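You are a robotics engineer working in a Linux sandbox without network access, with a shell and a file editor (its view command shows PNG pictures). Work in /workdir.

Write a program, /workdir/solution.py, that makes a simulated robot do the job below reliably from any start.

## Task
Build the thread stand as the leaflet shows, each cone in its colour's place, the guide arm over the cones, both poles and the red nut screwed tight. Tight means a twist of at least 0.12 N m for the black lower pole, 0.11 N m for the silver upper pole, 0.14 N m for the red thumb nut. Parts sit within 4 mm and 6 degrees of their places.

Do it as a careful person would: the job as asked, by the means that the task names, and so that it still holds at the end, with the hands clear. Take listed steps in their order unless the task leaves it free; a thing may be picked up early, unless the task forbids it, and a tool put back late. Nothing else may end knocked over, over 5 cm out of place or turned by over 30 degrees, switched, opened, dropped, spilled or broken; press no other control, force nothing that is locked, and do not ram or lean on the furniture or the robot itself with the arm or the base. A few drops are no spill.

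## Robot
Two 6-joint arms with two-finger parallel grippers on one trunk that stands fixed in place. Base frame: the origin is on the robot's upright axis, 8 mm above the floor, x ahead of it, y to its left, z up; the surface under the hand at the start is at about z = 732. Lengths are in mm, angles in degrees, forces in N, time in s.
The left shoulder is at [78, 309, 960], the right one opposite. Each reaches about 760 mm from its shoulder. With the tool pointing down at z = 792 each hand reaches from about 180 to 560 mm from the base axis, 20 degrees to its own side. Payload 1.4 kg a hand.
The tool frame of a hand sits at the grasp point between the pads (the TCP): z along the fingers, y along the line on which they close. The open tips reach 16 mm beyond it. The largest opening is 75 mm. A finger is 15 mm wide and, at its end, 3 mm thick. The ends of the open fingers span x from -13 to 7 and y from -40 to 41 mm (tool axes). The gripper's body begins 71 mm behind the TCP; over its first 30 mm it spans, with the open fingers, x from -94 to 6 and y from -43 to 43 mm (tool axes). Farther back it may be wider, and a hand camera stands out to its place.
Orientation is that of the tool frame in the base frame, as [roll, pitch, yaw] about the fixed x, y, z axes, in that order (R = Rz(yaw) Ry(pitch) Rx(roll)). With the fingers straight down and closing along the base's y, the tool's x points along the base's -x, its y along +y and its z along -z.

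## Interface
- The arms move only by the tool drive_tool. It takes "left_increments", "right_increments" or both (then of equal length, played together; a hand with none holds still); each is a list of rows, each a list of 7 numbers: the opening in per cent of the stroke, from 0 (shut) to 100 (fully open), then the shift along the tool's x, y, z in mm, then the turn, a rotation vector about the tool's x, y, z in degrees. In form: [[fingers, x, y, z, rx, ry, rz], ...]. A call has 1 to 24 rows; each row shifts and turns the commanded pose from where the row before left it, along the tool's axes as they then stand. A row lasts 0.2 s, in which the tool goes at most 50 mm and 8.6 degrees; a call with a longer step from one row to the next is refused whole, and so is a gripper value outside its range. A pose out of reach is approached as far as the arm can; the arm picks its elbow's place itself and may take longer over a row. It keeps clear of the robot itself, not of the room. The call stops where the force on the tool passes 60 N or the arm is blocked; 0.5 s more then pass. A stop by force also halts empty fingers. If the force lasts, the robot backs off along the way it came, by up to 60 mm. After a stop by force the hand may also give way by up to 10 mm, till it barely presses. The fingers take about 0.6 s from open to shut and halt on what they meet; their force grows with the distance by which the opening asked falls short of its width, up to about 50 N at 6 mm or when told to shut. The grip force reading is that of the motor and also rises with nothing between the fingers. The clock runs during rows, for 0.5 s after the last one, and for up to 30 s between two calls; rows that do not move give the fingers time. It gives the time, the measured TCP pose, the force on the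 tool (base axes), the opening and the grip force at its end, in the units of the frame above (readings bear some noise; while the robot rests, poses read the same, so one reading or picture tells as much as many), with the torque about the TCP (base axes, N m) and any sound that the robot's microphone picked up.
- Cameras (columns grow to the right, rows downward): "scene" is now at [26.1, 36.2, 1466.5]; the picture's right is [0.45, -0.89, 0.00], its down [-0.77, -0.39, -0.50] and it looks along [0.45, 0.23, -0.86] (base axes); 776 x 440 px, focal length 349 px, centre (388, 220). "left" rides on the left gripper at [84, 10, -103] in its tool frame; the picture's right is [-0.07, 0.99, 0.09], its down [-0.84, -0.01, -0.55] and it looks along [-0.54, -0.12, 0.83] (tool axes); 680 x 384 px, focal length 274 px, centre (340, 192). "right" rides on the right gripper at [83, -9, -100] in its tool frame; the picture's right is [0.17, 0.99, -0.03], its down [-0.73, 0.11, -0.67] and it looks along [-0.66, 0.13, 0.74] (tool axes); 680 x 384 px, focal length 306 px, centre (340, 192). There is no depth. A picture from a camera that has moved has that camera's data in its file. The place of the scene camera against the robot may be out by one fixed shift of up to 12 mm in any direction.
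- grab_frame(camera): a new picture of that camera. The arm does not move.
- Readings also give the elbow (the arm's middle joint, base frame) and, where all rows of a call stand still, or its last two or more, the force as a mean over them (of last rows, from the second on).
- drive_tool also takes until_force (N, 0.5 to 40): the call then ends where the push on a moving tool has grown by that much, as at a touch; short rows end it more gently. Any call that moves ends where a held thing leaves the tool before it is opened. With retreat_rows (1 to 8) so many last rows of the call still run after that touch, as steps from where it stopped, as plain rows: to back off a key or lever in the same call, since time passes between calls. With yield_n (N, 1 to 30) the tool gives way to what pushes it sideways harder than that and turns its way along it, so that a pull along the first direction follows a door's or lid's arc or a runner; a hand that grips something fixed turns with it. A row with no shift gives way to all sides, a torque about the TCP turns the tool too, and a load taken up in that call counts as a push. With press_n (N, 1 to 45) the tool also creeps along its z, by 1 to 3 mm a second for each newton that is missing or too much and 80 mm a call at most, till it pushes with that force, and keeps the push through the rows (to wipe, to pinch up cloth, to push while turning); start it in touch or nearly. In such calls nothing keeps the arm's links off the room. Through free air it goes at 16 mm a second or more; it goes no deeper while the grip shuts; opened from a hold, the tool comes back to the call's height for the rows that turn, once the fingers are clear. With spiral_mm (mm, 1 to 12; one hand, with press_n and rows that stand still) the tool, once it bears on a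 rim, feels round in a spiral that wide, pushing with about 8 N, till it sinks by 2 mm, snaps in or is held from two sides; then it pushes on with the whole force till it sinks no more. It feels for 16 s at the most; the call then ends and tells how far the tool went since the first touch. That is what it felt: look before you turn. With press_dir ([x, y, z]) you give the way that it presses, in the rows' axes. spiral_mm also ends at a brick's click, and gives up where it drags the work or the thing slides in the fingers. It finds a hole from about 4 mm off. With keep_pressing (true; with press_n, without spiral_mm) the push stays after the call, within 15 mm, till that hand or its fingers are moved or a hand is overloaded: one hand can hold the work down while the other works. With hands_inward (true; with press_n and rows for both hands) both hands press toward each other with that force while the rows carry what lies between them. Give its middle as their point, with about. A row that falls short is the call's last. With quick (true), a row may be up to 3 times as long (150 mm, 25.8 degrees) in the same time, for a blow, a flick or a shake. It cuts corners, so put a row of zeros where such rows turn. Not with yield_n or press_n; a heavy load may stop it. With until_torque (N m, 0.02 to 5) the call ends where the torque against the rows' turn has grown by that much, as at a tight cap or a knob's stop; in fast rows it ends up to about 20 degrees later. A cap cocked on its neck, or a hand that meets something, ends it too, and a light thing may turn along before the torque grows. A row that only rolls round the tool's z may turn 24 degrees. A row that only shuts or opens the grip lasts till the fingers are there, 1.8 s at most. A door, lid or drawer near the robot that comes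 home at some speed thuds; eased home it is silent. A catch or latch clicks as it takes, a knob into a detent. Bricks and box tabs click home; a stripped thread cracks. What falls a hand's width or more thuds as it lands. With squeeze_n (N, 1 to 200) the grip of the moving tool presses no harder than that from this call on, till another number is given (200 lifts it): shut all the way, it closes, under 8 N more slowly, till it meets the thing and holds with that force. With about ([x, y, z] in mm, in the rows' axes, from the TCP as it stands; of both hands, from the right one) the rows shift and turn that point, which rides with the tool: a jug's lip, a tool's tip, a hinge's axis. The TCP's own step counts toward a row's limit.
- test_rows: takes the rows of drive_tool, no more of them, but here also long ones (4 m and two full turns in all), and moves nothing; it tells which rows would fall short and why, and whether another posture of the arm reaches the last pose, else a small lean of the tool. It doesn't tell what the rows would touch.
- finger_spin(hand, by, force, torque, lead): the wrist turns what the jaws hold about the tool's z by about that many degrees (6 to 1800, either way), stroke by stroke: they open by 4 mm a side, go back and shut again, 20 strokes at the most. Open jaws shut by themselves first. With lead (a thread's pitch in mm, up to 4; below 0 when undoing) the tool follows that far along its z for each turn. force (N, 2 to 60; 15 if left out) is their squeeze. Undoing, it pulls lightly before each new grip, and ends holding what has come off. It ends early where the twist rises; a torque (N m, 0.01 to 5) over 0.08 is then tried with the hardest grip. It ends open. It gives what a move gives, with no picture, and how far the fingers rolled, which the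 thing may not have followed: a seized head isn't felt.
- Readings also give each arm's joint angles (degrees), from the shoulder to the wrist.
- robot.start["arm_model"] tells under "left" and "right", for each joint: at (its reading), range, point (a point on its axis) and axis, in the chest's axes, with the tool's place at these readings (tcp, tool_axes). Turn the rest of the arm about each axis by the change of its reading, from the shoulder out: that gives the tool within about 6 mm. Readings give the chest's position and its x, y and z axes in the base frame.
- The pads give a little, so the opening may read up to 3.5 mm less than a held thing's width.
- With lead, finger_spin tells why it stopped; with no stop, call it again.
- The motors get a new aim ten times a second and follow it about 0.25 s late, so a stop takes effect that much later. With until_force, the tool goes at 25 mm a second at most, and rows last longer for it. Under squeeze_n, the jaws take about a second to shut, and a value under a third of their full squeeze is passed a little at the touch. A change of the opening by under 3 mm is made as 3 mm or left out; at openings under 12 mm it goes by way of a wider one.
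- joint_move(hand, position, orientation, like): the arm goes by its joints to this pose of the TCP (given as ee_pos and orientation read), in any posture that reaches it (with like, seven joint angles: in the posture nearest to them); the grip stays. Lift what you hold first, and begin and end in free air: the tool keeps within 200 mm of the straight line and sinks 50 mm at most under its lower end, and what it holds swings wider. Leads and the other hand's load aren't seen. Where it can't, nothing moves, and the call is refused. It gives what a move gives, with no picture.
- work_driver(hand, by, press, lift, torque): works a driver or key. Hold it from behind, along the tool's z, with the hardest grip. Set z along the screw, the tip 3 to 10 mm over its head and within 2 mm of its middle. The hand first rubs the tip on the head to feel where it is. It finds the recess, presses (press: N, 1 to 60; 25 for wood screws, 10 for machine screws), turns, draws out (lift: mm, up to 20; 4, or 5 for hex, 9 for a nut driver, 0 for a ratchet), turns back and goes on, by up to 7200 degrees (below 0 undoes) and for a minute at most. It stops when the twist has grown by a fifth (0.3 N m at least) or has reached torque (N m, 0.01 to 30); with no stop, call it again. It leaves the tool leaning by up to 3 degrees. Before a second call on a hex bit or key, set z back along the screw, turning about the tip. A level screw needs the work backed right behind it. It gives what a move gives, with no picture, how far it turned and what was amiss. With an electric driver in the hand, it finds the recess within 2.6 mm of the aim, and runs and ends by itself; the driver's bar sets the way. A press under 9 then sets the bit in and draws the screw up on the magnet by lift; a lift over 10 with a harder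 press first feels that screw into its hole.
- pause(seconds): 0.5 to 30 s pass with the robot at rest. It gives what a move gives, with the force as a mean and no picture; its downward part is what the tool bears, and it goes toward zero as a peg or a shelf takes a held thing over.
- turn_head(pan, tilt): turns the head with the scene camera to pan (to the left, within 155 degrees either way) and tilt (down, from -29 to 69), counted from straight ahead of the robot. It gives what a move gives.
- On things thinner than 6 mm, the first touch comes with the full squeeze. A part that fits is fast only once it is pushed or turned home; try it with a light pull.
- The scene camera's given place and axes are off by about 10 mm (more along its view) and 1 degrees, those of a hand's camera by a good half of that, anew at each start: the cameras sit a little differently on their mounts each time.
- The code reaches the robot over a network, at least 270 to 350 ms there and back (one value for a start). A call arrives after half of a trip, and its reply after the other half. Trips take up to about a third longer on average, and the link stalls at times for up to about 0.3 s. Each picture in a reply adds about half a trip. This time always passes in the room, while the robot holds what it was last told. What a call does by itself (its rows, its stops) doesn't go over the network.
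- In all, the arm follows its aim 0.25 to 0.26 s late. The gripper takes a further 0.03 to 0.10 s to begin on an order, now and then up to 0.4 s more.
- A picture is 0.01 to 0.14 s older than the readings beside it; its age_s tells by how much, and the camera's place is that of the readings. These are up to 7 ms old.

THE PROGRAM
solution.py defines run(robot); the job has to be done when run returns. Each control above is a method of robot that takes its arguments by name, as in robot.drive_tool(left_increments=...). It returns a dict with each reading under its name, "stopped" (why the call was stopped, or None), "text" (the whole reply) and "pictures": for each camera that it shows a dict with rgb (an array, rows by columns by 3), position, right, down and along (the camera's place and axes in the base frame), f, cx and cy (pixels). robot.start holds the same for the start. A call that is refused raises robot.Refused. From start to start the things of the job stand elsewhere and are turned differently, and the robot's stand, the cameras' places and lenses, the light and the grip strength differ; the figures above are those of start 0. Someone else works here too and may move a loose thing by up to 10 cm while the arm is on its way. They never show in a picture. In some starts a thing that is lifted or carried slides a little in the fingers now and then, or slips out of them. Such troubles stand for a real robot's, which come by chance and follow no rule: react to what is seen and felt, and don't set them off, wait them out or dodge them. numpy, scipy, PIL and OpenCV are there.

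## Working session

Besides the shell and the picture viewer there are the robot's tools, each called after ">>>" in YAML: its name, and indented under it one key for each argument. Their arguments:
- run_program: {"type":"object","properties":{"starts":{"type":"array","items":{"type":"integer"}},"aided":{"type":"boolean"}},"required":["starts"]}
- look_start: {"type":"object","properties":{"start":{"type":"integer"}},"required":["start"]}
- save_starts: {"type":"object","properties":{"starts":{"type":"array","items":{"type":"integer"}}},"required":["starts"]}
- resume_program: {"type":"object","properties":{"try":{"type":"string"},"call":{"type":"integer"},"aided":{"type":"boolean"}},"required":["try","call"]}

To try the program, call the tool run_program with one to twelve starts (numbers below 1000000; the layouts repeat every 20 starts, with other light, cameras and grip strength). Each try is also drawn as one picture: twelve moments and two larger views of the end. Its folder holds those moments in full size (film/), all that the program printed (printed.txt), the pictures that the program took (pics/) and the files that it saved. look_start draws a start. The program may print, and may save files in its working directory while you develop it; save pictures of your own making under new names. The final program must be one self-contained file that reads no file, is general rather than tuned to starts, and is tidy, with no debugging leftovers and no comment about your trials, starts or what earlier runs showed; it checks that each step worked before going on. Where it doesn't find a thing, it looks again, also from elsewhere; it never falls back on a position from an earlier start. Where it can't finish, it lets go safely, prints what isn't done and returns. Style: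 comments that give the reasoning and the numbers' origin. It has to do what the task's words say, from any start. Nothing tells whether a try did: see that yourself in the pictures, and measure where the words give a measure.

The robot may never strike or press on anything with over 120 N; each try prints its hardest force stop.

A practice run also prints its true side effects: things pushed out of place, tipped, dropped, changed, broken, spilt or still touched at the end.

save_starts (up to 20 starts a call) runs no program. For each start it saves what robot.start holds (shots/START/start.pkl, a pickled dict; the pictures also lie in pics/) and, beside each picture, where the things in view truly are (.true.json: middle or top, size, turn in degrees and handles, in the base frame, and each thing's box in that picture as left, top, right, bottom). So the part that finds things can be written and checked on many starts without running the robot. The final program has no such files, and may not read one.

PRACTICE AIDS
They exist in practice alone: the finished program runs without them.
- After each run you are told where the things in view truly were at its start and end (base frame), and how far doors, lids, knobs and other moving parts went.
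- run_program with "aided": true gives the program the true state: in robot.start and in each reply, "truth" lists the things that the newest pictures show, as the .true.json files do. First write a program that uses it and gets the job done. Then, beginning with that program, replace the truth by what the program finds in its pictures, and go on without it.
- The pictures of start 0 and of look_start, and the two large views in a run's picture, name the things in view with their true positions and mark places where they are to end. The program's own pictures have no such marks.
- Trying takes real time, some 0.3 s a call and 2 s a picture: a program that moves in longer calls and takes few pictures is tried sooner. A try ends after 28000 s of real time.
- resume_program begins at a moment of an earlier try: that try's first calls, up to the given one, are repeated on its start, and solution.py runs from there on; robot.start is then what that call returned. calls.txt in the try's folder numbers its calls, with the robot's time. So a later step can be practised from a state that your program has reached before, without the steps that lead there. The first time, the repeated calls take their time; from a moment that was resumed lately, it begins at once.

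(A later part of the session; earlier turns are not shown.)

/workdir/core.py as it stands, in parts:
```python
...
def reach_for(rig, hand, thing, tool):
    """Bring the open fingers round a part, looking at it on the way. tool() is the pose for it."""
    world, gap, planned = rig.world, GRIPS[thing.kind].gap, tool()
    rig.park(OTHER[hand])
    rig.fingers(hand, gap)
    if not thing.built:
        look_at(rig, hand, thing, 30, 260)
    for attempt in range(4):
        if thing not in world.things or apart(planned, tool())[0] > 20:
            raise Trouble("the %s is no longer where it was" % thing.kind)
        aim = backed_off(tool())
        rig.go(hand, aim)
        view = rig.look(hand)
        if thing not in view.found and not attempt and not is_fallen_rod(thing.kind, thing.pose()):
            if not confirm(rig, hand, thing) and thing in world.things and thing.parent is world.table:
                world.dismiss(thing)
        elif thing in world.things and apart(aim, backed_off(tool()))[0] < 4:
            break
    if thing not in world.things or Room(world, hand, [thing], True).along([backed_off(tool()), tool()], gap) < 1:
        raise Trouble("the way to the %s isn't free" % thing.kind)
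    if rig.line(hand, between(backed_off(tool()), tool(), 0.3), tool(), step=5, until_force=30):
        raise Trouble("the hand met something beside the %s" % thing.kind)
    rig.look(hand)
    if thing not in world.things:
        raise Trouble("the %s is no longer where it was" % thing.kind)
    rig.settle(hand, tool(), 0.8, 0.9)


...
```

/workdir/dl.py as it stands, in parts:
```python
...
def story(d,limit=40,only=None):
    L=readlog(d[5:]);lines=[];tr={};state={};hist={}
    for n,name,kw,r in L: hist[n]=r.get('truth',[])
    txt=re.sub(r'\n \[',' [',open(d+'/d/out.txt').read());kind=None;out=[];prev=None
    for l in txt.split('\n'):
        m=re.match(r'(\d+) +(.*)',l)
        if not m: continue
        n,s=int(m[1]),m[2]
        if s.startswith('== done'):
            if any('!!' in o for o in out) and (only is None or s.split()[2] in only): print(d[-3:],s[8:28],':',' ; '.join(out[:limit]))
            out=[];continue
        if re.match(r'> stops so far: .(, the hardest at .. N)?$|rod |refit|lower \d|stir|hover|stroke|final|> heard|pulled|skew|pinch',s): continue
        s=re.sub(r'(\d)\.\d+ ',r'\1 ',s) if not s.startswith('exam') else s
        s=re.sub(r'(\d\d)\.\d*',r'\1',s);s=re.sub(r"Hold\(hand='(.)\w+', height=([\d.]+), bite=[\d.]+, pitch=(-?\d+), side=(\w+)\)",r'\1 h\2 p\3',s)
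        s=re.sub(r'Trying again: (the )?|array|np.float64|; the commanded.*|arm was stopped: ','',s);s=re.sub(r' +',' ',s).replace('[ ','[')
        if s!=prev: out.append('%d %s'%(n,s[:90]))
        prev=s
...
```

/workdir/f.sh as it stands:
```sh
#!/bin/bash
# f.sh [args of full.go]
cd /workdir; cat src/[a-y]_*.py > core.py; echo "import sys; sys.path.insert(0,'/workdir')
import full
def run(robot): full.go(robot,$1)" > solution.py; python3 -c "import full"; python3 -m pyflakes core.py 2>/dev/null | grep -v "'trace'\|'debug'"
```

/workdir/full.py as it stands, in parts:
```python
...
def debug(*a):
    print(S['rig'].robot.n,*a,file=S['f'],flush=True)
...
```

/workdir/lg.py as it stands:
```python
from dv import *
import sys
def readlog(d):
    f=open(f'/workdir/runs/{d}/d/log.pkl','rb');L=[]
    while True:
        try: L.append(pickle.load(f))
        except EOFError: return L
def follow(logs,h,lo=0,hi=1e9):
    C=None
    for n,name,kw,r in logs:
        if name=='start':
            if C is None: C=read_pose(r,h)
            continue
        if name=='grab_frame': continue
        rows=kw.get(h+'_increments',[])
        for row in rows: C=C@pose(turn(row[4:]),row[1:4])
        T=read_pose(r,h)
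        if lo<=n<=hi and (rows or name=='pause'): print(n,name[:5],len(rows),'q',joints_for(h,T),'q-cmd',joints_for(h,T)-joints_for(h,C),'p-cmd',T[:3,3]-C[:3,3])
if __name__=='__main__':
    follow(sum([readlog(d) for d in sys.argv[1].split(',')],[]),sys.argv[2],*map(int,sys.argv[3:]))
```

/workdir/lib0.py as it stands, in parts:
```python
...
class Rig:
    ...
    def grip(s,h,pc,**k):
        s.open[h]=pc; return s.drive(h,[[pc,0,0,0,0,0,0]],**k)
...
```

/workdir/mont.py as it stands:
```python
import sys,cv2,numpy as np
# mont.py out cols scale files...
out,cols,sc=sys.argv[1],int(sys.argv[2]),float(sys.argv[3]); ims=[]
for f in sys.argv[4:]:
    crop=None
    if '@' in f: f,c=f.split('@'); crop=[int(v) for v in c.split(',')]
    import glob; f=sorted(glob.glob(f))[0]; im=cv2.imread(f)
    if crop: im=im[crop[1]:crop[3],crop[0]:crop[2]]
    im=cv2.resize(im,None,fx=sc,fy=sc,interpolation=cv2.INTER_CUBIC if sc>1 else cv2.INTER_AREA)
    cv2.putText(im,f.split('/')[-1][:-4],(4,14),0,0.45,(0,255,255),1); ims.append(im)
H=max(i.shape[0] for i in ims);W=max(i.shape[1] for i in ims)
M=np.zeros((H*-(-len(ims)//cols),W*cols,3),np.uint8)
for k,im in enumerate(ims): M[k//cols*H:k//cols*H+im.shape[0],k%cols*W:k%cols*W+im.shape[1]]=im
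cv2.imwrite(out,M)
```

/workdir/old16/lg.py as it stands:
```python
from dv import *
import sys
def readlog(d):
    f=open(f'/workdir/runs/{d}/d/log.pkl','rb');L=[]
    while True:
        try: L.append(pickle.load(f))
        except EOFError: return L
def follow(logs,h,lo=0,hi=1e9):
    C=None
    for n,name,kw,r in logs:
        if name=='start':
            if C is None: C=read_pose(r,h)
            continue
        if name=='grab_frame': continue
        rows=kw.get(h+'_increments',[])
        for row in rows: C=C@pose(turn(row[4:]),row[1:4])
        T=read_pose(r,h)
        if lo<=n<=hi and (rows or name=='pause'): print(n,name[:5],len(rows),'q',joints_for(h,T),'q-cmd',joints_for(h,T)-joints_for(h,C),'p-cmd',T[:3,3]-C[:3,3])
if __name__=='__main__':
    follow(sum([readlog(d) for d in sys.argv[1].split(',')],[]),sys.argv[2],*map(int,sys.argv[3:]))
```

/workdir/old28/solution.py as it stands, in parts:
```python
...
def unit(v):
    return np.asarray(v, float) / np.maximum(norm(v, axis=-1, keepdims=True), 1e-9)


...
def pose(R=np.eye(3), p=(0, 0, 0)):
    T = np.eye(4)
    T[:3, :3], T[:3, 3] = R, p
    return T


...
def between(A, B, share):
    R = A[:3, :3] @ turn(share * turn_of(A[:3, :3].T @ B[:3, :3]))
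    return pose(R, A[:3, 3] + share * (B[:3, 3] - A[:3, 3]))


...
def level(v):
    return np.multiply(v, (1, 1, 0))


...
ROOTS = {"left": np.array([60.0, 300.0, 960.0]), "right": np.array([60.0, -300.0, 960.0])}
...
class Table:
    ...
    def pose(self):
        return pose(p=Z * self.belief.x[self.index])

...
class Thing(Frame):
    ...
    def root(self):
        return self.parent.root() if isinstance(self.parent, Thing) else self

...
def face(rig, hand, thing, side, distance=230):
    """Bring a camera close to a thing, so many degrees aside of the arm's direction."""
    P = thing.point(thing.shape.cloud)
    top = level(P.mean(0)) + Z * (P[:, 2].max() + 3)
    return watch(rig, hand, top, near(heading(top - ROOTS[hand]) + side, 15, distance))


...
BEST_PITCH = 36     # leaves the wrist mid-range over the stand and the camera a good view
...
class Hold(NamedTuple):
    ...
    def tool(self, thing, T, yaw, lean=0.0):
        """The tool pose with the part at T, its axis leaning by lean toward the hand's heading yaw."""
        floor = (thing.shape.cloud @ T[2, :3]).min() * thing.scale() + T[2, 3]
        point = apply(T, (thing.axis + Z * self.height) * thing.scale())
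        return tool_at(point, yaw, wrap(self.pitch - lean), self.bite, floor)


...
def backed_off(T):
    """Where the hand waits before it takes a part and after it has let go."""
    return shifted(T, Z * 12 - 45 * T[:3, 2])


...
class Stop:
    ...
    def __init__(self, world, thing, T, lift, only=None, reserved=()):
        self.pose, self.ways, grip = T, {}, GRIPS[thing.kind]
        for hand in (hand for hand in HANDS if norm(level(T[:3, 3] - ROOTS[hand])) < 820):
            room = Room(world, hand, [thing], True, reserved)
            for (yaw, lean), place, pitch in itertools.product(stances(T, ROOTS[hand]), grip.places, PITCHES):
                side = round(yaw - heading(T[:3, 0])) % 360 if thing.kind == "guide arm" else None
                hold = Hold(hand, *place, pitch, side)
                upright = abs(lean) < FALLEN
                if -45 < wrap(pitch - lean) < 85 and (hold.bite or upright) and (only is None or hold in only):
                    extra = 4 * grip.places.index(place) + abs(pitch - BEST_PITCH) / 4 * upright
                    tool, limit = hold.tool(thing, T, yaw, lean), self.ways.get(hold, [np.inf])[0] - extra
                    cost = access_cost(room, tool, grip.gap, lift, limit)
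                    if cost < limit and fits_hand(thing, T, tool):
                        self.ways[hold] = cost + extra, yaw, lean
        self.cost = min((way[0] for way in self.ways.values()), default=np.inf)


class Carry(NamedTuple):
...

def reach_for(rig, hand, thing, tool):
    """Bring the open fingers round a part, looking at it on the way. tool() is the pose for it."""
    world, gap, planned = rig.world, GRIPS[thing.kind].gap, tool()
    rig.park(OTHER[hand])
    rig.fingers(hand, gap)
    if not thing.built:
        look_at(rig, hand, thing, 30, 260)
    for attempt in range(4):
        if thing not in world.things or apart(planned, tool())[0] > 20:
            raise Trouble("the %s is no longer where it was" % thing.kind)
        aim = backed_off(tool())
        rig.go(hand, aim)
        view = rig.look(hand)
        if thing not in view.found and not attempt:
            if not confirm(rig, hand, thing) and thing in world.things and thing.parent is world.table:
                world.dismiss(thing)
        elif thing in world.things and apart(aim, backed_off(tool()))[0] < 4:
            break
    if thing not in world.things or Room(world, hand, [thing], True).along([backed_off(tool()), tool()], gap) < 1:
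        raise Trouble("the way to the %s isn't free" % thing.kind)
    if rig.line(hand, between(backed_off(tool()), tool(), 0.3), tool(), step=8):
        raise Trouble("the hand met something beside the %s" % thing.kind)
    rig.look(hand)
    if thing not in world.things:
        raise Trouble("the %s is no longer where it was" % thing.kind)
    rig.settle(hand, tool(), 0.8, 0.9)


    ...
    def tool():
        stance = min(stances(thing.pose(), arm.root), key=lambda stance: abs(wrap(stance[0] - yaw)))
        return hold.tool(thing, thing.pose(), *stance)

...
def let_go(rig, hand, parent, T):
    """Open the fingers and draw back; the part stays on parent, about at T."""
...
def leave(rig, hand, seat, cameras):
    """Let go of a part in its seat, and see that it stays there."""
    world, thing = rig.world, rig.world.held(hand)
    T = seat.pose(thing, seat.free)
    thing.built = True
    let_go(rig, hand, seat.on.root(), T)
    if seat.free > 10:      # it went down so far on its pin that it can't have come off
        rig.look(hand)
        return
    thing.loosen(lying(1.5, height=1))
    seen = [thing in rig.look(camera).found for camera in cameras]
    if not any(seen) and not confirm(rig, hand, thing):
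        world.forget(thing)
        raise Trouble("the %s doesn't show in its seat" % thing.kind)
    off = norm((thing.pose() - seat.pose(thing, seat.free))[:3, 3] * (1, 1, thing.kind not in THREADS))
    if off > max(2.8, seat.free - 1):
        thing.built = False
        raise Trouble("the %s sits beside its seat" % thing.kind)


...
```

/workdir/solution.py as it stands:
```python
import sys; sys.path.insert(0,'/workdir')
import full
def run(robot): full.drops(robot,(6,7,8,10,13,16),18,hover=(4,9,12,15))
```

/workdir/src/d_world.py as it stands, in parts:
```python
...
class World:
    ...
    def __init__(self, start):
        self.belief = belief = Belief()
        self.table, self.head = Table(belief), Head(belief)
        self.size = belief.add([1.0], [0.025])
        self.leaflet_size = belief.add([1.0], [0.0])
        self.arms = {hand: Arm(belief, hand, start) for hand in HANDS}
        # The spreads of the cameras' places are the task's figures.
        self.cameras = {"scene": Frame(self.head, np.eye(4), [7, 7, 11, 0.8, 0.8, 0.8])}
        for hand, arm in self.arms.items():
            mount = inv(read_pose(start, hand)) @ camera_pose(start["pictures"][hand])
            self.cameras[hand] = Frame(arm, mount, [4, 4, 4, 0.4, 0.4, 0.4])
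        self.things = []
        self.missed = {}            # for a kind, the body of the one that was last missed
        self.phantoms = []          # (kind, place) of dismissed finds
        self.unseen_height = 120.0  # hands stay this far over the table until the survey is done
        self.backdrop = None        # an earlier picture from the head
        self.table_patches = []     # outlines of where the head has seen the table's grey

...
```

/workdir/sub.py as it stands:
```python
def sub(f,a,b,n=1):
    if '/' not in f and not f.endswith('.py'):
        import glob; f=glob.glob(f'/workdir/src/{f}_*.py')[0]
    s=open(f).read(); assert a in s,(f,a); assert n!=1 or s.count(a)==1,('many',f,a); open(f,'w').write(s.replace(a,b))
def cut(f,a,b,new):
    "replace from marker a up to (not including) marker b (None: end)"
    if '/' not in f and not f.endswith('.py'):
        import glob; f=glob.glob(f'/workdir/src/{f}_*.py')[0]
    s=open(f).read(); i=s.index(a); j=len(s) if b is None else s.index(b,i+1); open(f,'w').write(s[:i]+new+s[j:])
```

```bash
cd /workdir && sed -i "s/refit|lower/> stops so far: .(, the hardest at .. N)?$|rod |refit|lower/" dl.py && python3 dl.py 033_start 13 | cut -c1-640
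```

```text
461 end t=583 real 480 c : 78 lower pole [593 -169 756] 21 r h95 p66 True ; 105 !! DROP at hover lower pole 0.2 ; 115 forgot [] found 0 ; 117 !! lower pole slipped out of the fingers ; 128 examined lower pole 0.41 [669 178 743] (([621, 182, 762]), 90) False ; 136 examined lower pole 0.44 [642 178 743] (([622, 191, 762]), 90) False ; 139 forgot [('centre', [673, 211])] found 19 ; 147 examined lower pole 0.86 [488 115 743] (([488, 121, 743]), 90) False ; 147 !! no hand can bring a lower pole to its seat ; 163 examined lower pole 0.87 [498 241 743 ] (([494, 196, 743]), 90) False ; 163 !! no hand can bring a lower pole to its seat ; 183
462 4 fit_part lower pol : 71 lower pole [513 -65 757] 3 l h95 p36 True ; 96 !! DROP at hover lower pole 16 ; 101 rest [0 -0 -7.06] m 0 F [-7.4, 1.4, 3.7] 16 ; 105 left [0 -0 -7.79] m 0 F [3.0, -0.6, 0.1] 35
462 6 fit_part spindle t : 216 spindle [453 -95 744] 1 r h60 p36 True ; 237 DROP spindle [461 75 47] ; 237 !! right None ; 250 examined spindle 0.85 [466 89 759] (([466, 88, 759]), 90) False ; 250 spindle [469 141 759] 182 l h85 p120 [[1. -0 0. ] [298 283 740]] ; 277 examined spindle 0.68 [353 275 741] (([368, 219, 743]), 90) True ; 277 spindle [481 -132 744] 2 r h60 p36 True ; 306 rest [0 -0 -15] m 1 F [0.4, 2.6, 2.0] 6.6 ; 309 left [-0 0 -14] m 0 F [3.3, 4.0, -1.0] 25
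462 7 fit_part spindle t : 313 spindle [509 -170 745] 11 l h60 p56 True ; 335 DROP spindle [538 88 115] ; 335 !! left None ; 346 examined spindle 0.69 [486 127 759] (([486, 127, 759]), 90) False ; 346 spindle [451 165 759] 228 l h85 p102 [[1. 0. 0. ] [298 300 741]] ; 377 examined spindle 0.51 [349 296 741] (([346, 303, 741]), 90) False ; 377 spindle [293 303 741] 78 l h85 p72 True ; 404 rest [0 -0 -15] m 0 F [-0.4, 0.2, 1.1] 6.4 ; 407 left [-0 -0 -14] m 1 F [2.9, -0.7, -2.9] 25
462 8 fit_part spindle t : 411 !! no hand can bring a spindle to its seat ; 423 examined spindle 0.57 [419 60 789] (([446, 62, 754]), 105) True ; 423 !! no hand can bring a spindle to its seat ; 428 examined spindle 0.00 [422 157 740] 0 False ; 429 examined spindle 0.00 [433 276 740] 0 False ; 437 examined spindle 0.00 [754 201 740] 0 False ; 442 examined spindle 0.95 [466 64 740] (([525, 104, 744]), 99) True ; 442 !! no hand can bring a spindle to its seat ; 447 examined spindle 0.00 [427 201 740] 0 False ; 448 examined spindle 0.00 [439 310 740] 0 False ; 456 examined spindle 0.51 [426 60 789] (([453, 60, 752]), 102) True ; 456 !!
462 9 fit_part dish t=14 : 593 dish [366 581 737] 26 l h9 p51 True ; 616 !! DROP at hover dish 0.0 ; 620 !! dish slipped out of the fingers ; 628 examined dish 0.97 [291 656 745] (([291, 655, 745]), 0) False ; 634 examined dish 0.97 [564 628 745] (([563, 628, 745]), 0) False ; 634 examined dish 0.00 [455 109 764] 0 False ; 673 examined dish 0.92 [492 107 774] (([455, 109, 764]), 0) False ; 673 dish [455 109 756] 33 r h9 p56 True ; 702 rest [-5 -1 0.26] m 0 F [3.2, 3.9, -1.7] 19 ; 704 stand moved ((15), (5.864167362384665)) 0.48>0.95 ; 723 rest [1 -3 -88] m 0 F [-3.1, -4.1, 1.7] 19 ; 726 left [-0 0 -88] m 0 F [3.0, 3.0, -1.9] 38
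462 10 fit_part dish t=1 : 730 dish [291 655 737] 20 l h9 p51 True ; 745 DROP dish [434 527 136] ; 745 !! left None ; 755 examined dish 0.99 [421 558 745] (([421, 558, 746]), 0) False ; 755 dish [564 628 737] 31 l h9 p51 True ; 786 rest [0 -0 -87] m 0 F [-5.6, 1.3, 8.6] 19 ; 789 left [-0. -0 -87] m 0 F [2.7, -0.3, -2.1] 38
462 12 fit_part centre t : 832 centre [322 341 737] 11 l h12 p36 True ; 853 !! DROP at hover centre 0.0 ; 856 !! centre slipped out of the fingers ; 864 examined centre 0.81 [281 462 751] (([281 , 462, 751]), 0) False ; 870 examined centre 0.85 [431 366 751] (([431, 366 , 751]), 0) False ; 878 examined centre 0.06 [330 322 754] (([332, 326, 751]), 0) False ; 888 examined centre 0.06 [360 310 754] (([358, 310, 754]), 100) False ; 897 examined centre 0.63 [373 195 759] (([372, 197, 759]), 113) True ; 897 centre [281 462 737] 15 l h12 p36 True ; 918 forgot [('centre', [384, 193])] found 14 ; 923 > stopped in row 11 (left hand): the for
462 13 fit_part centre t : 1534 examined centre 0.53 [441 -100 775] (([450, -104, 775]), 100) False ; 1542 examined centre 0.64 [480 126 773] (([473, 124, 773]), 100) False ; 1542 centre [431 365 737] 21 l h20 p36 True ; 1556 DROP centre [514 274 175] ; 1556 !! left None ; 1566 examined centre 0.84 [599 280 751] (([594, 279, 751]), 180) False ; 1566 centre [593 279 765] 274 l h20 p-132 [[-0 -0 -0.41] [379 -11 762]] ; 1595 examined centre 0.70 [377 -15 756] (([381, -12, 754]), 100) False ; 1595 centre [393 -4 757] 108 l h20 p66 True ; 1625 rest [1 0 -70] m 0 F [-0.6, 0.0, 3.6] 35 ; 1628 left [-0 0 -71] m 0 F [2.9, -0.9, -4.0] 52
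462 end t=4291 real 4835 : 1632 !! no hand can bring a centre to its seat ; 1644 examined centre 0.35 [344 247 754] (([346, 247 , 754]), 100) False ; 1653 examined centre 0.47 [363 176 759] (([362 , 182, 759]), 100) False ; 1662 examined centre 0.49 [485 -48 754] (([476, -62, 775]), 100) False ; 1671 examined centre 0.57 [572 509 754 ] (([570, 512, 754]), 100) False ; 1683 examined centre 0.49 [336 202 754] (([338, 202, 754]), 100) False ; 1691 examined centre 0.58 [540 173 773] (([542 , 176, 773]), 100) False ; 1699 examined centre 0.34 [581 229 760] (([576, 216, 754]), 100) False ; 1708 examined centre 0.32 [619 -232 754] (([617 ,
463 4 fit_part lower pol : 76 lower pole [547 -216 766] 20 l h95 p66 True ; 109 !! DROP at hover lower pole 16 ; 114 rest [1 1 -7 ] m 0 F [-11, 1.9, 3.2] 16 ; 118 left [1 0 -7.65] m 0 F [3.9, -1.2, -0.7] 34
463 6 fit_part spindle t : 220 spindle [513 -141 752] 6 l h60 p45 True ; 241 DROP spindle [632 42 80] ; 241 !! left None ; 253 examined spindle 0.75 [566 11 748] (([566, 7.22, 748]), 90) False ; 253 spindle [491 -183 752] 6 l h60 p48 True ; 286 rest [0 -0 -14] m 0 F [-7.0, 1.5, 2.5] 6.5 ; 289 left [0 -0 -14] m 0 F [6.6, -2.5, -2.5] 25
463 7 fit_part spindle t : 293 spindle [468 -224 753 ] 11 l h60 p54 True ; 314 DROP spindle [603 36 120 ] ; 314 !! left None ; 325 examined spindle 0.54 [559 28 748] (([608, -16, 752]), 96) True ; 325 spindle [519 -17 749 ] 220 r h60 p132 [[0 0 0. ] [308 -111 749]] ; 338 !! spindle slipped out of the fingers ; 352 examined spindle 0.66 [563 24 748] (([552, 25, 749]), 90) False ; 352 spindle [583 28 755] 234 l h60 p138 [[0 -0 0. ] [313 37 749]] ; 390 examined spindle 0.60 [353 -2.83 749] (([359 , -7.41, 748]), 90) False ; 390 spindle [322 29 748] 79 r h60 p66 True ; 429 rest [0 1 0 ] m 0 F [-0.9, -2.1, -1.6] 6.5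 ; 448 rest [-2 0 0.24
463 8 fit_part spindle t : 470 spindle [527 -17 749] 229 r h60 p132 [[0 0 0. ] [308 -111 749]] ; 489 DROP spindle [446 -27 64] ; 489 !! right None ; 501 examined spindle 0.62 [501 21 748] (([500, 19, 749]), 90) False ; 501 spindle [467 -21 749] 227 r h60 p120 [[0 0 0. ] [308 -111 749]] ; 535 examined spindle 0.82 [351 -83 749] (([346, -87, 749]), 90) False ; 535 spindle [304 -118 749] 88 l h60 p60 True ; 567 rest [1 -0 -14 ] m 0 F [-0.6, 0.9, -1.1] 6.5 ; 570 left [-0. 0 -14 ] m 0 F [3.2, -0.3, -2.2] 25
463 9 fit_part dish t=13 : 574 dish [273 599 745] 37 l h9 p51 True ; 600 !! DROP at hover dish 0.0 ; 605 !! dish slipped out of the fingers ; 613 examined dish 0.92 [388 662 753] (([388 , 662, 753]), 0) False ; 619 examined dish 0.92 [554 369 753 ] (([554, 369, 753]), 0) False ; 619 examined dish 0.00 [629 94 772] 0 False ; 646 examined dish 0.87 [621 95 777] (([629, 94, 772]), 0) False ; 646 dish [629 94 764] 52 l h9 p54 True ; 666 forgot [] found 0 ; 678 rest [13 14 -88] m 0 F [5.1, -2.4, 2.7] 19 ; 680 stand moved ((23), (10)) 0.50>0.95 ; 695 rest [-2 -1 -87] m 0 F [2.1, -1.9, 2.0] 19 ; 698 left [0 -0 -88] m 0 F [0.7, -0.4, -0.9] 
463 10 fit_part dish t=1 : 702 dish [388 662 745] 28 l h9 p51 True ; 715 DROP dish [639 303 239] ; 715 !! left None ; 725 examined dish 0.93 [601 289 753] (([601, 289, 753 ]), 0) False ; 725 dish [554 369 745] 33 l h9 p51 True ; 754 rest [1 0 -87 ] m 1 F [-9.6, 1.0, 6.9] 19 ; 757 left [0 0 -86] m 0 F [6.0, -0.9, -3.2] 38
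463 12 fit_part centre t : 799 centre [435 399 745] 19 l h12 p36 True ; 819 !! DROP at hover centre 0.0 ; 823 !! centre slipped out of the fingers ; 831 examined centre 0.76 [402 514 759] (([402, 514, 759]), 0) False ; 837 examined centre 0.75 [467 582 759] (([467, 582, 759]), 0) False ; 845 examined centre 0.21 [435 385 762] (([432, 383, 762]), 100) False ; 855 examined centre 0.49 [466 140 787] (([486, 149, 762]), 100) False ; 864 examined centre 0.42 [579 221 762 ] (([569, 219, 781]), 100) False ; 873 examined centre 0.33 [625 72 781] (([614, 64, 781]), 100) False ; 882 examined centre 0.52 [434 -258 769] (([424, -265, 783]), 100
463 13 fit_part centre t : 1495 centre [467 582 745] 16 l h12 p36 True ; 1512 DROP centre [538 190 138] ; 1512 !! left None ; 1522 examined centre 0.72 [546 221 778] (([546, 220, 778]), 0) False ; 1522 centre [546 220 763] 39 l h20 p48 True ; 1556 rest [2 1 -71] m 0 F [-6.5, 3.8, 4.0] 34 ; 1559 left [-0 1 -71 ] m 0 F [1.3, -0.5, -2.1] 53
463 end t=4735 real 5009 : 1562 !! no hand can bring a centre to its seat ; 1568 stand moved ((0.5297956014674575), (0.07064790297813707)) 0.79>0.85 ; 1574 examined centre 0.41 [616 212 781] (([632, 198, 762]), 100) False ; 1584 examined centre 0.57 [645 -4.42 762] (([639, 3.99, 762]), 100) False ; 1594 examined centre 0.51 [542 85 762] (([543, 94, 762]), 100) False ; 1602 examined centre 0.35 [670 142 762] (([670 , 141, 762]), 100) False ; 1614 examined centre 0.34 [620 369 773 ] (([631 , 380, 762]), 100) False ; 1625 examined centre 0.41 [663 -23 762] (([660, -28 , 762]), 100) False ; 1639 examined centre 0.32 [628 244 762] (([624
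464 4 fit_part lower pol : 69 lower pole [481 -335 763] 6 r h95 p42 True ; 90 !! DROP at hover lower pole 15 ; 95 rest [0 -0 -6.64] m 1 F [3.6, 3.3, 4.5] 15 ; 99 left [0 -0 -6.71] m 0 F [5.2, 3.1, 0.3] 34
464 6 fit_part spindle t : 221 spindle [399 -235 751] 4 r h60 p36 True ; 237 DROP spindle [475 -116 55] ; 237 !! right None ; 241 forgot [('eyelet', [535, -133])] found 19 ; 252 examined spindle 0.74 [433 -202 747] (([444, -202, 748]), 90) False ; 252 spindle [397 -282 751] 2 r h60 p36 True ; 286 rest [0 0 -14] m 1 F [-0.3, 0.3, -1.7] 6.4 ; 289 left [0 0. -14] m 0 F [4.7, 3.0, -0.6] 25
464 7 fit_part spindle t : 293 spindle [396 -328 751] 2 r h60 p36 True ; 306 DROP spindle [569 -87 155 ] ; 306 !! right None ; 317 examined spindle 0.66 [438 -152 747] (([439, -153, 748 ]), 90) False ; 317 spindle [395 -125 748 ] 84 r h60 p66 True ; 343 rest [0 -0 -0.81] m 0 F [-1.0, -1.7, 1.0] 6.2 ; 361 rest [1 -0 -15] m 0 F [-3.3, -4.2, 5.0] 6.2 ; 364 left [-0 0 -14] m 0 F [3.3, 2.0, -3.9] 25
464 end t=976 real 831 c : 368 !! no hand can bring a spindle to its seat ; 371 examined spindle 0.00 [304 -356 747] 0 False ; 372 examined spindle 0.00 [388 -293 768] 0 False ; 380 examined spindle 0.71 [419 -202 747] (([438, -202, 748]), 90) False ; 380 !! no hand can bring a spindle to its seat ; 385 examined spindle 0.00 [475 -96 747] 0 False ; 386 examined spindle 0.00 [409 -320 768] 0 False ; 388 examined spindle 0.00 [367 -208 747] 0 False ; 390 examined spindle 0.00 [457 -39 747] 0 False ; 392 examined spindle 0.00 [343 -206 747] 0 False ; 401 examined spindle 0.00 [706 77 747] 0 False ; 409 examined spindle 0.00 [551 295 74
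468 4 fit_part lower pol : 73 lower pole [568 -207 762] 13 r h95 p51 True ; 96 !! DROP at hover lower pole 16 ; 101 rest [0 0 -7.37] m 0 F [-6.2, -5.1, 1.2] 16 ; 105 left [-0 -1 -6.83] m 0 F [5.5, 5.5, -0.3] 34
468 6 fit_part spindle t : 196 spindle [512 -141 749] 4 l h60 p42 True ; 213 DROP spindle [530 17 57 ] ; 222 !! left None ; 233 examined spindle 0.66 [517 41 764] (([517, 41, 764]), 90) False ; 233 spindle [492 87 764] 224 l h60 p120 [[0 0 0. ] [289 -112 745]] ; 267 examined spindle 0.66 [331 -79 745] (([333, -81, 745]), 90) False ; 267 spindle [499 -187 749 ] 8 l h60 p51 True ; 305 rest [0 -0 -15] m 0 F [-3.0, 2.8, 0.9] 6.6 ; 308 left [0. -0 -14] m 1 F [3.7, -1.7, -1.4] 25
468 7 fit_part spindle t : 312 spindle [485 -232 749] 7 r h60 p36 True ; 326 DROP spindle [621 -3 188] ; 326 !! right None ; 338 examined spindle 0.62 [526 -23 745] (([527, -23, 745]), 90) False ; 338 spindle [293 -114 745] 72 l h60 p54 True ; 371 rest [0 -0 -14 ] m 1 F [-5.7, 2.5, 4.4] 6.4 ; 374 left [-0 -0 -14] m 0 F [3.6, -1.2, -2.7] 25
468 end t=1201 real 963  : 378 spindle [474 -21 746] 230 r h85 p108 [[0 0 0. ] [289 -112 746]] ; 391 > stops so far: 1, the hardest at 64 N | stopped in row 1 (right hand): the force on the t ; 391 !! right hand is blocked ; 396 spindle [475 -21 746 ] 226 r h85 p114 [[0 0 0. ] [289 -112 745]] ; 407 > stops so far: 2, the hardest at 65 N | stopped in row 1 (right hand): the force on the t ; 407 !! right hand is blocked ; 412 spindle [475 -21 745] 225 r h85 p114 [[0 0 0. ] [289 -112 745]] ; 423 > stops so far: 3, the hardest at 65 N | stopped in row 1 (right hand): the force on the t ; 423 !! right hand is blocked ; 428 spindle [475 -
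470 4 fit_part lower pol : 88 lower pole [551 -186 763] 14 l h95 p60 True ; 118 !! DROP at hover lower pole 15 ; 123 rest [-1 2 -7.55] m 0 F [-4.4, 1.0, 0.5] 15 ; 127 left [-0 0 -6 ] m 0 F [2.2, -1.3, -2.6] 34
470 6 fit_part spindle t : 226 spindle [497 -85 751] 1 l h60 p36 True ; 245 DROP spindle [542 5 69] ; 245 !! left None ; 249 forgot [('eyelet', [536, -18])] found 19 ; 257 examined spindle 0.82 [463 23 747] (([466, 18, 747 ]), 90) False ; 257 spindle [490 -131 751] 1 l h60 p36 True ; 287 rest [-0 -0 -14] m 0 F [-4.1, 1.7, 1.9] 6.4 ; 290 left [-0 0 -14] m 1 F [4.2, -1.7, -1.3] 25
470 7 fit_part spindle t : 295 spindle [483 -178 751] 4 l h60 p42 True ; 314 DROP spindle [561 153 96] ; 314 !! left None ; 325 examined spindle 0.73 [511 149 765] (([511, 149, 765]), 89) False ; 325 spindle [459 151 765] 223 l h60 p120 [[0 -0 0. ] [314 36 748]] ; 353 examined spindle 0.66 [347 -1.21 748] (([347, -1.44, 748 ]), 90) False ; 353 spindle [442 66 748] 255 l h60 p102 [[0 -0 0. ] [299 266 748 ]] ; 387 examined spindle 0.70 [349 256 748] (([351, 256, 748]), 90) False ; 387 spindle [299 263 748] 115 l h85 p78 True ; 411 !! out of the left arm's reach ; 432 examined spindle 0.67 [347 258 748] (([350, 256, 748]), 90) False ; 
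470 8 fit_part spindle t : 468 spindle [387 -33 748] 84 r h85 p66 True ; 482 DROP spindle [462 99 55] ; 482 !! right None ; 494 examined spindle 0.72 [441 138 747] (([440, 136, 748]), 90) False ; 494 spindle [426 186 748] 95 l h60 p66 True ; 526 rest [1 -0 -18] m 0 F [-1.8, -0.1, 2.9] 6.4 ; 529 left [-0 -0 -13] m 0 F [2.5, -1.3, -2.6] 25
470 9 fit_part dish t=12 : 532 dish [524 406 744] 55 l h9 p36 True ; 555 !! DROP at hover dish 0.0 ; 559 !! dish slipped out of the fingers ; 567 examined dish 0.97 [340 501 752 ] (([340, 502, 752 ]), 0) False ; 573 examined dish 0.95 [429 605 752] (([428, 605, 752 ]), 0) False ; 573 examined dish 0.00 [547 103 770] 0 False ; 592 examined dish 0.59 [320 1091 752] (([324, 1090, 763]), 6) True ; 606 examined dish 0.27 [222 37 758] (([196, 37, 752]), 0) False ; 624 examined dish 0.92 [556 79 770] (([547, 103, 771]), 0) False ; 624 dish [547 103 762] 34 r h9 p54 True ; 656 rest [-5 12 -85] m 0 F [1.1, 0.2, 2.4] 19 ; 658 stand moved ((32
470 10 fit_part dish t=1 : 678 dish [341 502 744] 35 l h9 p48 True ; 694 DROP dish [416 566 189] ; 694 !! left None ; 704 examined dish 0.94 [328 668 752] (([328, 668, 753]), 0) False ; 704 dish [429 605 744] 41 l h9 p48 True ; 738 rest [0 0 -86] m 0 F [-6.1, 1.7, 4.1] 19 ; 741 left [-0 -0 -86] m 0 F [4.3, -1.4, -2.6] 38
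470 12 fit_part centre t : 783 centre [296 306 744] 8 r h12 p48 True ; 808 !! DROP at hover centre 0.0 ; 812 !! centre slipped out of the fingers ; 821 examined centre 0.25 [297 285 758] (([296, 285, 761]), 100) False ; 833 examined centre 0.35 [463 -34 761] (([463, -32 , 761]), 100) False ; 842 examined centre 0.46 [536 60 780 ] (([550, 71, 779]), 100) False ; 850 examined centre 0.34 [646 218 767] (([629, 214, 761]), 100) False ; 858 examined centre 0.43 [577 494 767] (([580 , 493, 761]), 100) False ; 868 examined centre 0.41 [644 75 760] (([627, 71, 779]), 100) False ; 876 examined centre 0.52 [584 61 779] (([586 , 78, 779]), 100
470 13 fit_part centre t : 1009 examined centre 0.91 [616 66 776] (([611, 65, 781]), 12) True ; 1009 centre [276 382 744] 35 l h12 p36 True ; 1022 DROP centre [339 458 115] ; 1022 !! left None ; 1033 examined centre 0.62 [319 473 761] (([322, 484, 761]), 100) False ; 1033 centre [314 496 764] 201 l h20 p-96 [[-0 0 -0.17] [481 12 764]] ; 1063 examined centre 0.87 [474 17 761] (([473, 18, 763]), 97) True ; 1063 centre [609 66 766] 83 l h20 p36 True ; 1070 forgot [] found 0 ; 1091 rest [0 0 2.24] m 0 F [-3.0, -0.3, 1.8] 28 ; 1105 rest [6 -0 1.15] m 0 F [-1.2, 0.0, -0.4] 28 ; 1117 rest [5 -5 1.59] m 0 F [-0.1, 0.3, -1.6] 28 ; 1129 rest 
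470 end t=2652 real 2405 : 1189 cream cone [354 376 744] 5 l h76 p30 True ; 1201 > stopped in row 6 (left hand): the held thing left the tool ; 1201 !! left stopped in row 6 (left hand): the held thing left the tool ; 1212 examined cream cone 0.80 [511 321 768] (([512, 316, 768 ]), 94) False ; 1212 cream cone [470 347 771] 90 l h76 p126 [[1. 0 -0.07] [319 316 771]] ; 1237 examined cream cone 0.82 [367 321 768] (([369 , 321, 768 ]), 94) False ; 1237 cream cone [317 318 771] 19 l h76 p78 True ; 1257 !! DROP at hover cream cone 0.0 ; 1265 !! cream cone slipped out of the fingers ; 1275 examined cream cone 0.66 [747 122 795 ] (([772, 12
471 4 fit_part lower pol : 72 lower pole [405 -192 762] 5 l h95 p42 True ; 97 !! DROP at hover lower pole 15 ; 102 rest [2 -1 -7.75] m 0 F [-8.2, 2.1, 1.0] 15 ; 106 left [2 -1 -8.08] m 1 F [2.2, -0.9, -2.0] 34
471 6 fit_part spindle t : 193 spindle [331 -199 749] 2 l h60 p36 True ; 208 DROP spindle [471 -14 54] ; 208 !! left None ; 220 examined spindle 0.87 [446 -3.92 764] (([446, -3.19, 763]), 90) False ; 220 spindle [459 -53 763] 118 l h60 p-36 True ; 261 rest [-0 -0 -16 ] m 0 F [4.3, -8.0, 0.5] 6.2 ; 264 left [0. -0. -15] m 0 F [0.5, 1.0, -2.1] 25
471 7 fit_part spindle t : 268 spindle [335 -246 749] 5 l h60 p42 True ; 290 DROP spindle [543 23 194] ; 290 !! left None ; 301 examined spindle 0.52 [408 15 745 ] (([400, 19, 757]), 77) True ; 301 spindle [349 20 746] 201 l h60 p120 [[0 -0 0. ] [313 55 746]] ; 315 > stopped in row 8 (left hand): the held thing left the tool ; 315 !! spindle slipped out of the fingers ; 327 examined spindle 0.53 [404 14 745] (([402, 18, 760]), 75) True ; 327 spindle [340 -293 749 ] 9 l h60 p51 True ; 359 rest [9 0 1.99] m 0 F [-0.5, 0.2, 0.1] 6.2 ; 374 rest [-0 0 -2.04] m 0 F [-1.4, 0.6, -2.5] 6.2 ; 387 rest [1 -0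 -14 ] m 0 F [-3.5, 1.8, 6.3] 6.2 ; 
471 8 fit_part spindle t : 393 spindle [351 17 745] 198 l h60 p120 [[0 -0 0. ] [313 55 746]] ; 409 DROP spindle [337 33 49] ; 409 !! left None ; 424 examined spindle 0.77 [409 -32 796] (([403, 15, 759]), 75) True ; 424 spindle [353 22 746] 188 l h60 p114 [[0 -0 0. ] [313 55 746]] ; 439 > stopped in row 6 (left hand): the held thing left the tool ; 439 !! spindle slipped out of the fingers ; 446 examined spindle 0.00 [328 -228 766] 0 False ; 447 examined spindle 0.00 [243 -233 745] 0 False ; 455 examined spindle 0.79 [433 -32 801] (([404, 15, 758]), 76) True ; 455 spindle [354 23 745] 191 l h60 p120 [[0 -0 0. ] [313 55 746]] ; 483 ex
471 end t=1987 real 2172 : 522 dish [232 564 742] 33 l h9 p51 True ; 547 !! DROP at hover dish 0.0 ; 550 !! dish slipped out of the fingers ; 558 examined dish 0.95 [341 508 750] (([341, 508, 750]), 0) False ; 564 examined dish 0.94 [526 358 750] (([526, 358, 750]), 0) False ; 564 examined dish 0.00 [471 11 768] 0 False ; 573 examined dish 0.24 [577 -566 750 ] (([541, -551, 750]), 0) False ; 584 examined dish 0.18 [549 76 768] (([530, 75, 769]), 0) False ; 596 examined dish 0.29 [612 -471 748] (([577, -477, 750]), 0) False ; 601 forgot [] found 0 ; 618 dish [341 508 742] 30 l h9 p51 True ; 644 rest [1 5 -72] m 0 F [-5.3, 3.1, 4.5] 1
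472 4 fit_part lower pol : 102 lower pole [532 -219 768] 10 r h95 p51 True ; 123 !! DROP at hover lower pole 16 ; 128 rest [0 -0 3.85] m 0 F [-0.2, -1.0, -0.3] 16 ; 141 rest [0 -0 -7.29] m 1 F [5.9, 5.0, 2.2] 16 ; 145 left [0 -0 -8.11] m 0 F [-3.7, -2.1, -1.7] 34
472 6 fit_part spindle t : 246 spindle [455 -109 754] 4 l h60 p36 True ; 264 DROP spindle [482 -52 70] ; 264 !! left None ; 276 examined spindle 0.62 [476 -17 768] (([479 , -22, 767 ]), 73) True ; 276 spindle [470 -71 751] 217 r h85 p102 [[0 -0 0. ] [297 -332 750]] ; 311 examined spindle 0.70 [347 -337 750] (([346, -338, 750]), 90) False ; 311 spindle [450 -157 754] 8 r h60 p36 True ; 342 rest [-0. 0 -15] m 1 F [-4.0, -4.7, 2.2] 6.8 ; 345 left [-0 0 -15] m 0 F [3.2, 3.0, -1.0] 25
472 7 fit_part spindle t : 349 spindle [445 -206 754 ] 6 l h60 p45 True ; 368 DROP spindle [479 -186 117] ; 368 !! left None ; 374 examined spindle 0.00 [506 -117 771] 0 False ; 383 examined spindle 0.76 [517 -129 771] (([496, -121, 795 ]), 62) True ; 383 spindle [295 -326 750] 69 r h85 p72 True ; 415 rest [1 0 -15] m 0 F [-1.0, 0.7, 3.2] 6.7 ; 418 left [-0 0 -15] m 0 F [2.3, 4.3, -2.8] 25
472 8 fit_part spindle t : 423 spindle [476 -79 770] 64 r h85 p51 True ; 438 !! spindle slipped out of the fingers ; 444 forgot [('upper pole', [509, -123])] found 19 ; 451 examined spindle 0.60 [501 -120 771] (([494, -130, 787]), 105) True ; 451 spindle [462 -91 800] 183 r h60 p108 [[0 -0 0. ] [297 -332 750]] ; 471 DROP spindle [488 -208 153] ; 471 !! right None ; 476 examined spindle 0.00 [350 -206 749] 0 False ; 477 examined spindle 0.00 [351 -188 749] 0 False ; 485 examined spindle 0.64 [472 -183 825] (([491, -98, 773 ]), 102) True ; 485 spindle [470 -145 784] 184 r h85 p132 [[0 -0 0. ] [297 -332 750]] ; 514 examined spindle 0.6
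472 end t=1867 real 1965 : 548 dish [397 438 746] 34 l h9 p51 True ; 574 !! DROP at hover dish 0.0 ; 578 !! dish slipped out of the fingers ; 586 examined dish 0.94 [664 627 754] (([664, 627, 754]), 0) False ; 592 examined dish 0.90 [640 441 754] (([640, 441, 754]), 0) False ; 592 examined dish 0.00 [474 28 773] 0 False ; 622 dish [665 628 746] 65 l h9 p54 True ; 657 rest [5 0 -72] m 0 F [-8.7, 6.0, 10] 19 ; 662 > stopped in row 3 (left hand): the force on the tool changed by as much as was asked ; 666 rest [3 -0 -72] m 0 F [-3.6, 2.6, 1.3] 19 ; 671 > stopped in row 3 (left hand): the force on the tool changed by as much as was aske
```

```bash
cd /workdir && python3 - <<'E'
from lg import *
L=readlog('033_start468')
for n,name,kw,r in L:
    if 383<=n<=392 and name=='drive_tool': print(n,len(kw.get('right_increments',[])),np.round(kw.get('right_increments',[[0]*7])[-1],1),r['right_ee_pos'],r['right_orientation'],r['right_force'],r['right_joint angles'],r['stopped'])
E
ls runs/033_start468/d/o03[89]*; python3 mont.py m.png 2 0.5 $(ls runs/033_start468/d/o038[4-9]* runs/033_start468/d/o039[0]* 2>/dev/null | tail -2)
```

```text
384 12 [33.9  0.4 -0.2  4.9  0.  -0.  -0. ] [530.5, -29.7, 775.7] [178.2, 17.8, -178.3] [-7.6, -5.1, 22.6] [29.8, 67.0, 0.0, 47.0, 49.4, 96.7, 26.9] None
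386 2 [33.9 -0.3 -1.3  6.8  0.  -0.5  0.1] [529.5, -31.6, 768.4] [177.7, 16.8, -178.1] [-8.4, -3.7, 31.9] [29.4, 67.8, 0.0, 47.1, 49.1, 95.7, 26.4] None
387 1 [33.9 -3.4 -1.1  8.4  0.4 -1.6  0.3] [528.0, -32.7, 765.3] [177.7, 16.8, -178.1] [-13.1, -5.7, 39.0] [29.4, 67.4, 0.0, 48.6, 48.0, 95.7, 26.4] None
388 1 [33.9 -5.1 -0.3  6.4  0.4 -1.6  0.3] [528.2, -32.6, 764.1] [178.0, 16.7, -177.9] [-6.7, -2.4, 46.8] [29.4, 67.8, 0.0, 48.0, 48.3, 95.7, 26.2] None
389 1 [33.9 -5.4 -0.2  5.3  0.3 -1.7  0.4] [528.3, -33.2, 763.1] [178.0, 16.9, -177.9] [-12.5, -4.5, 52.1] [29.4, 67.6, 0.0, 48.6, 47.8, 95.8, 26.2] None
390 1 [33.9 -5.5  0.2  4.5  0.3 -1.6  0.4] [528.9, -33.5, 762.4] [178.2, 16.7, -177.8] [-10.8, -2.0, 54.6] [29.4, 68.2, 0.0, 47.5, 48.5, 95.9, 26.1] None
391 1 [33.9 -5.4  0.5  3.7  0.1 -1.7  0.5] [529.9, -29.1, 776.2] [176.9, 16.9, -177.7] [0.0, -0.4, 18.7] [29.4, 67.0, 0.0, 46.8, 49.6, 94.8, 26.0] stopped in row 1 (right hand): the force on the tool passed its limit at 64 N (the readings are from after the stop); the commanded pose is now the measured one
392 8 [33.9 -2.3  0.4 -7.1  0.  -0.  -0. ] [529.9, -31.1, 821.4] [177.9, 16.7, -177.6] [-5.0, -2.7, -0.7] [29.5, 65.9, 0.0, 38.7, 59.5, 95.6, 26.0] None
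runs/033_start468/d/o0381.jpg
runs/033_start468/d/o0383.jpg
runs/033_start468/d/o0385.jpg
runs/033_start468/d/o0395.jpg
runs/033_start468/d/o0396.jpg
runs/033_start468/d/o0399.jpg
```

View /workdir/m.png

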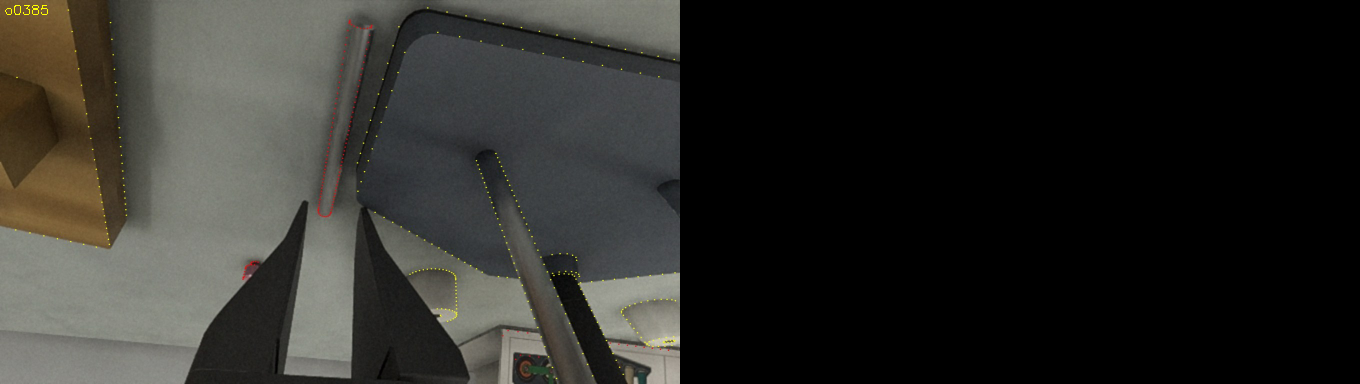

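```bash
cd /workdir && grep -n "self.phantoms" src/d_world.py | head -2; python3 - <<'E'
from sub import *
import re
s=open('src/d_world.py').read()
line=[l for l in s.split('\n') if 'self.phantoms = ' in l][0]
col=line.index('#')
sub('d',line+'\n',line+'\n'+'        self.tried = []'.ljust(col)+'# (kind, Hold) of each grasp since a part was last seated\n')
sub('h','''                    extra = 4 * grip.places.index(place) + abs(pitch - BEST_PITCH) / 4 * upright
''','''                    # A hold that has come to nothing more than once gives way to others.
                    tries = sum(kind == thing.kind and old[:2] == hold[:2] and abs(old.pitch - pitch) < 10
                                for kind, old in world.tried)
                    extra = 4 * grip.places.index(place) + abs(pitch - BEST_PITCH) / 4 * upright + 8 * max(0, tries - 1)
''')
sub('i','''    reach_for(rig, hand, thing, tool)
    if thing.kind == "spindle" and''','''    rig.world.tried.append((thing.kind, hold))
    reach_for(rig, hand, thing, tool)
    if thing.kind == "spindle" and''')
sub('i','''    thing.built = True
    let_go(rig, hand, seat.on.root(), T)
''','''    thing.built = True
    world.tried.clear()
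    let_go(rig, hand, seat.on.root(), T)
''')
sub('i','''    if rig.line(hand, between(backed_off(tool()), tool(), 0.3), tool(), step=5, until_force=30):
''','''    stopped = rig.line(hand, between(backed_off(tool()), tool(), 0.3), tool(), step=5, until_force=30)
    debug("  approach %.1f" % (rig.arms[hand].pose() - tool())[2, 3])
    if stopped or (rig.arms[hand].pose() - tool())[2, 3] > 9:       # friction holds a free hand up by 5 mm at most
''')
sub('g','''    top = level(P.mean(0)) + Z * (P[:, 2].max() + 3)
''','''    top = level(P.mean(0)) + Z * (P[:, 2].max() + 3)
    top += 8 * unit(level(ROOTS[hand] - top))       # in front of a spindle that it may sit on
''')
E
sed -i 's/|rod |refit/|rod |approach|refit/' dl.py; ./f.sh; sed -i 's/full.go(robot,)/full.drops(robot,(16,18,20,21,25),99,hover=(6,9,12,15))/' solution.py; cat solution.py; rm -rf runs/032*
```

```text
108:        self.phantoms = []          # (kind, place) of dismissed finds
134:        self.phantoms.append((thing.kind, thing.point(thing.shape.middle)))
import sys; sys.path.insert(0,'/workdir')
import full
def run(robot): full.drops(robot,(16,18,20,21,25),99,hover=(6,9,12,15))
```

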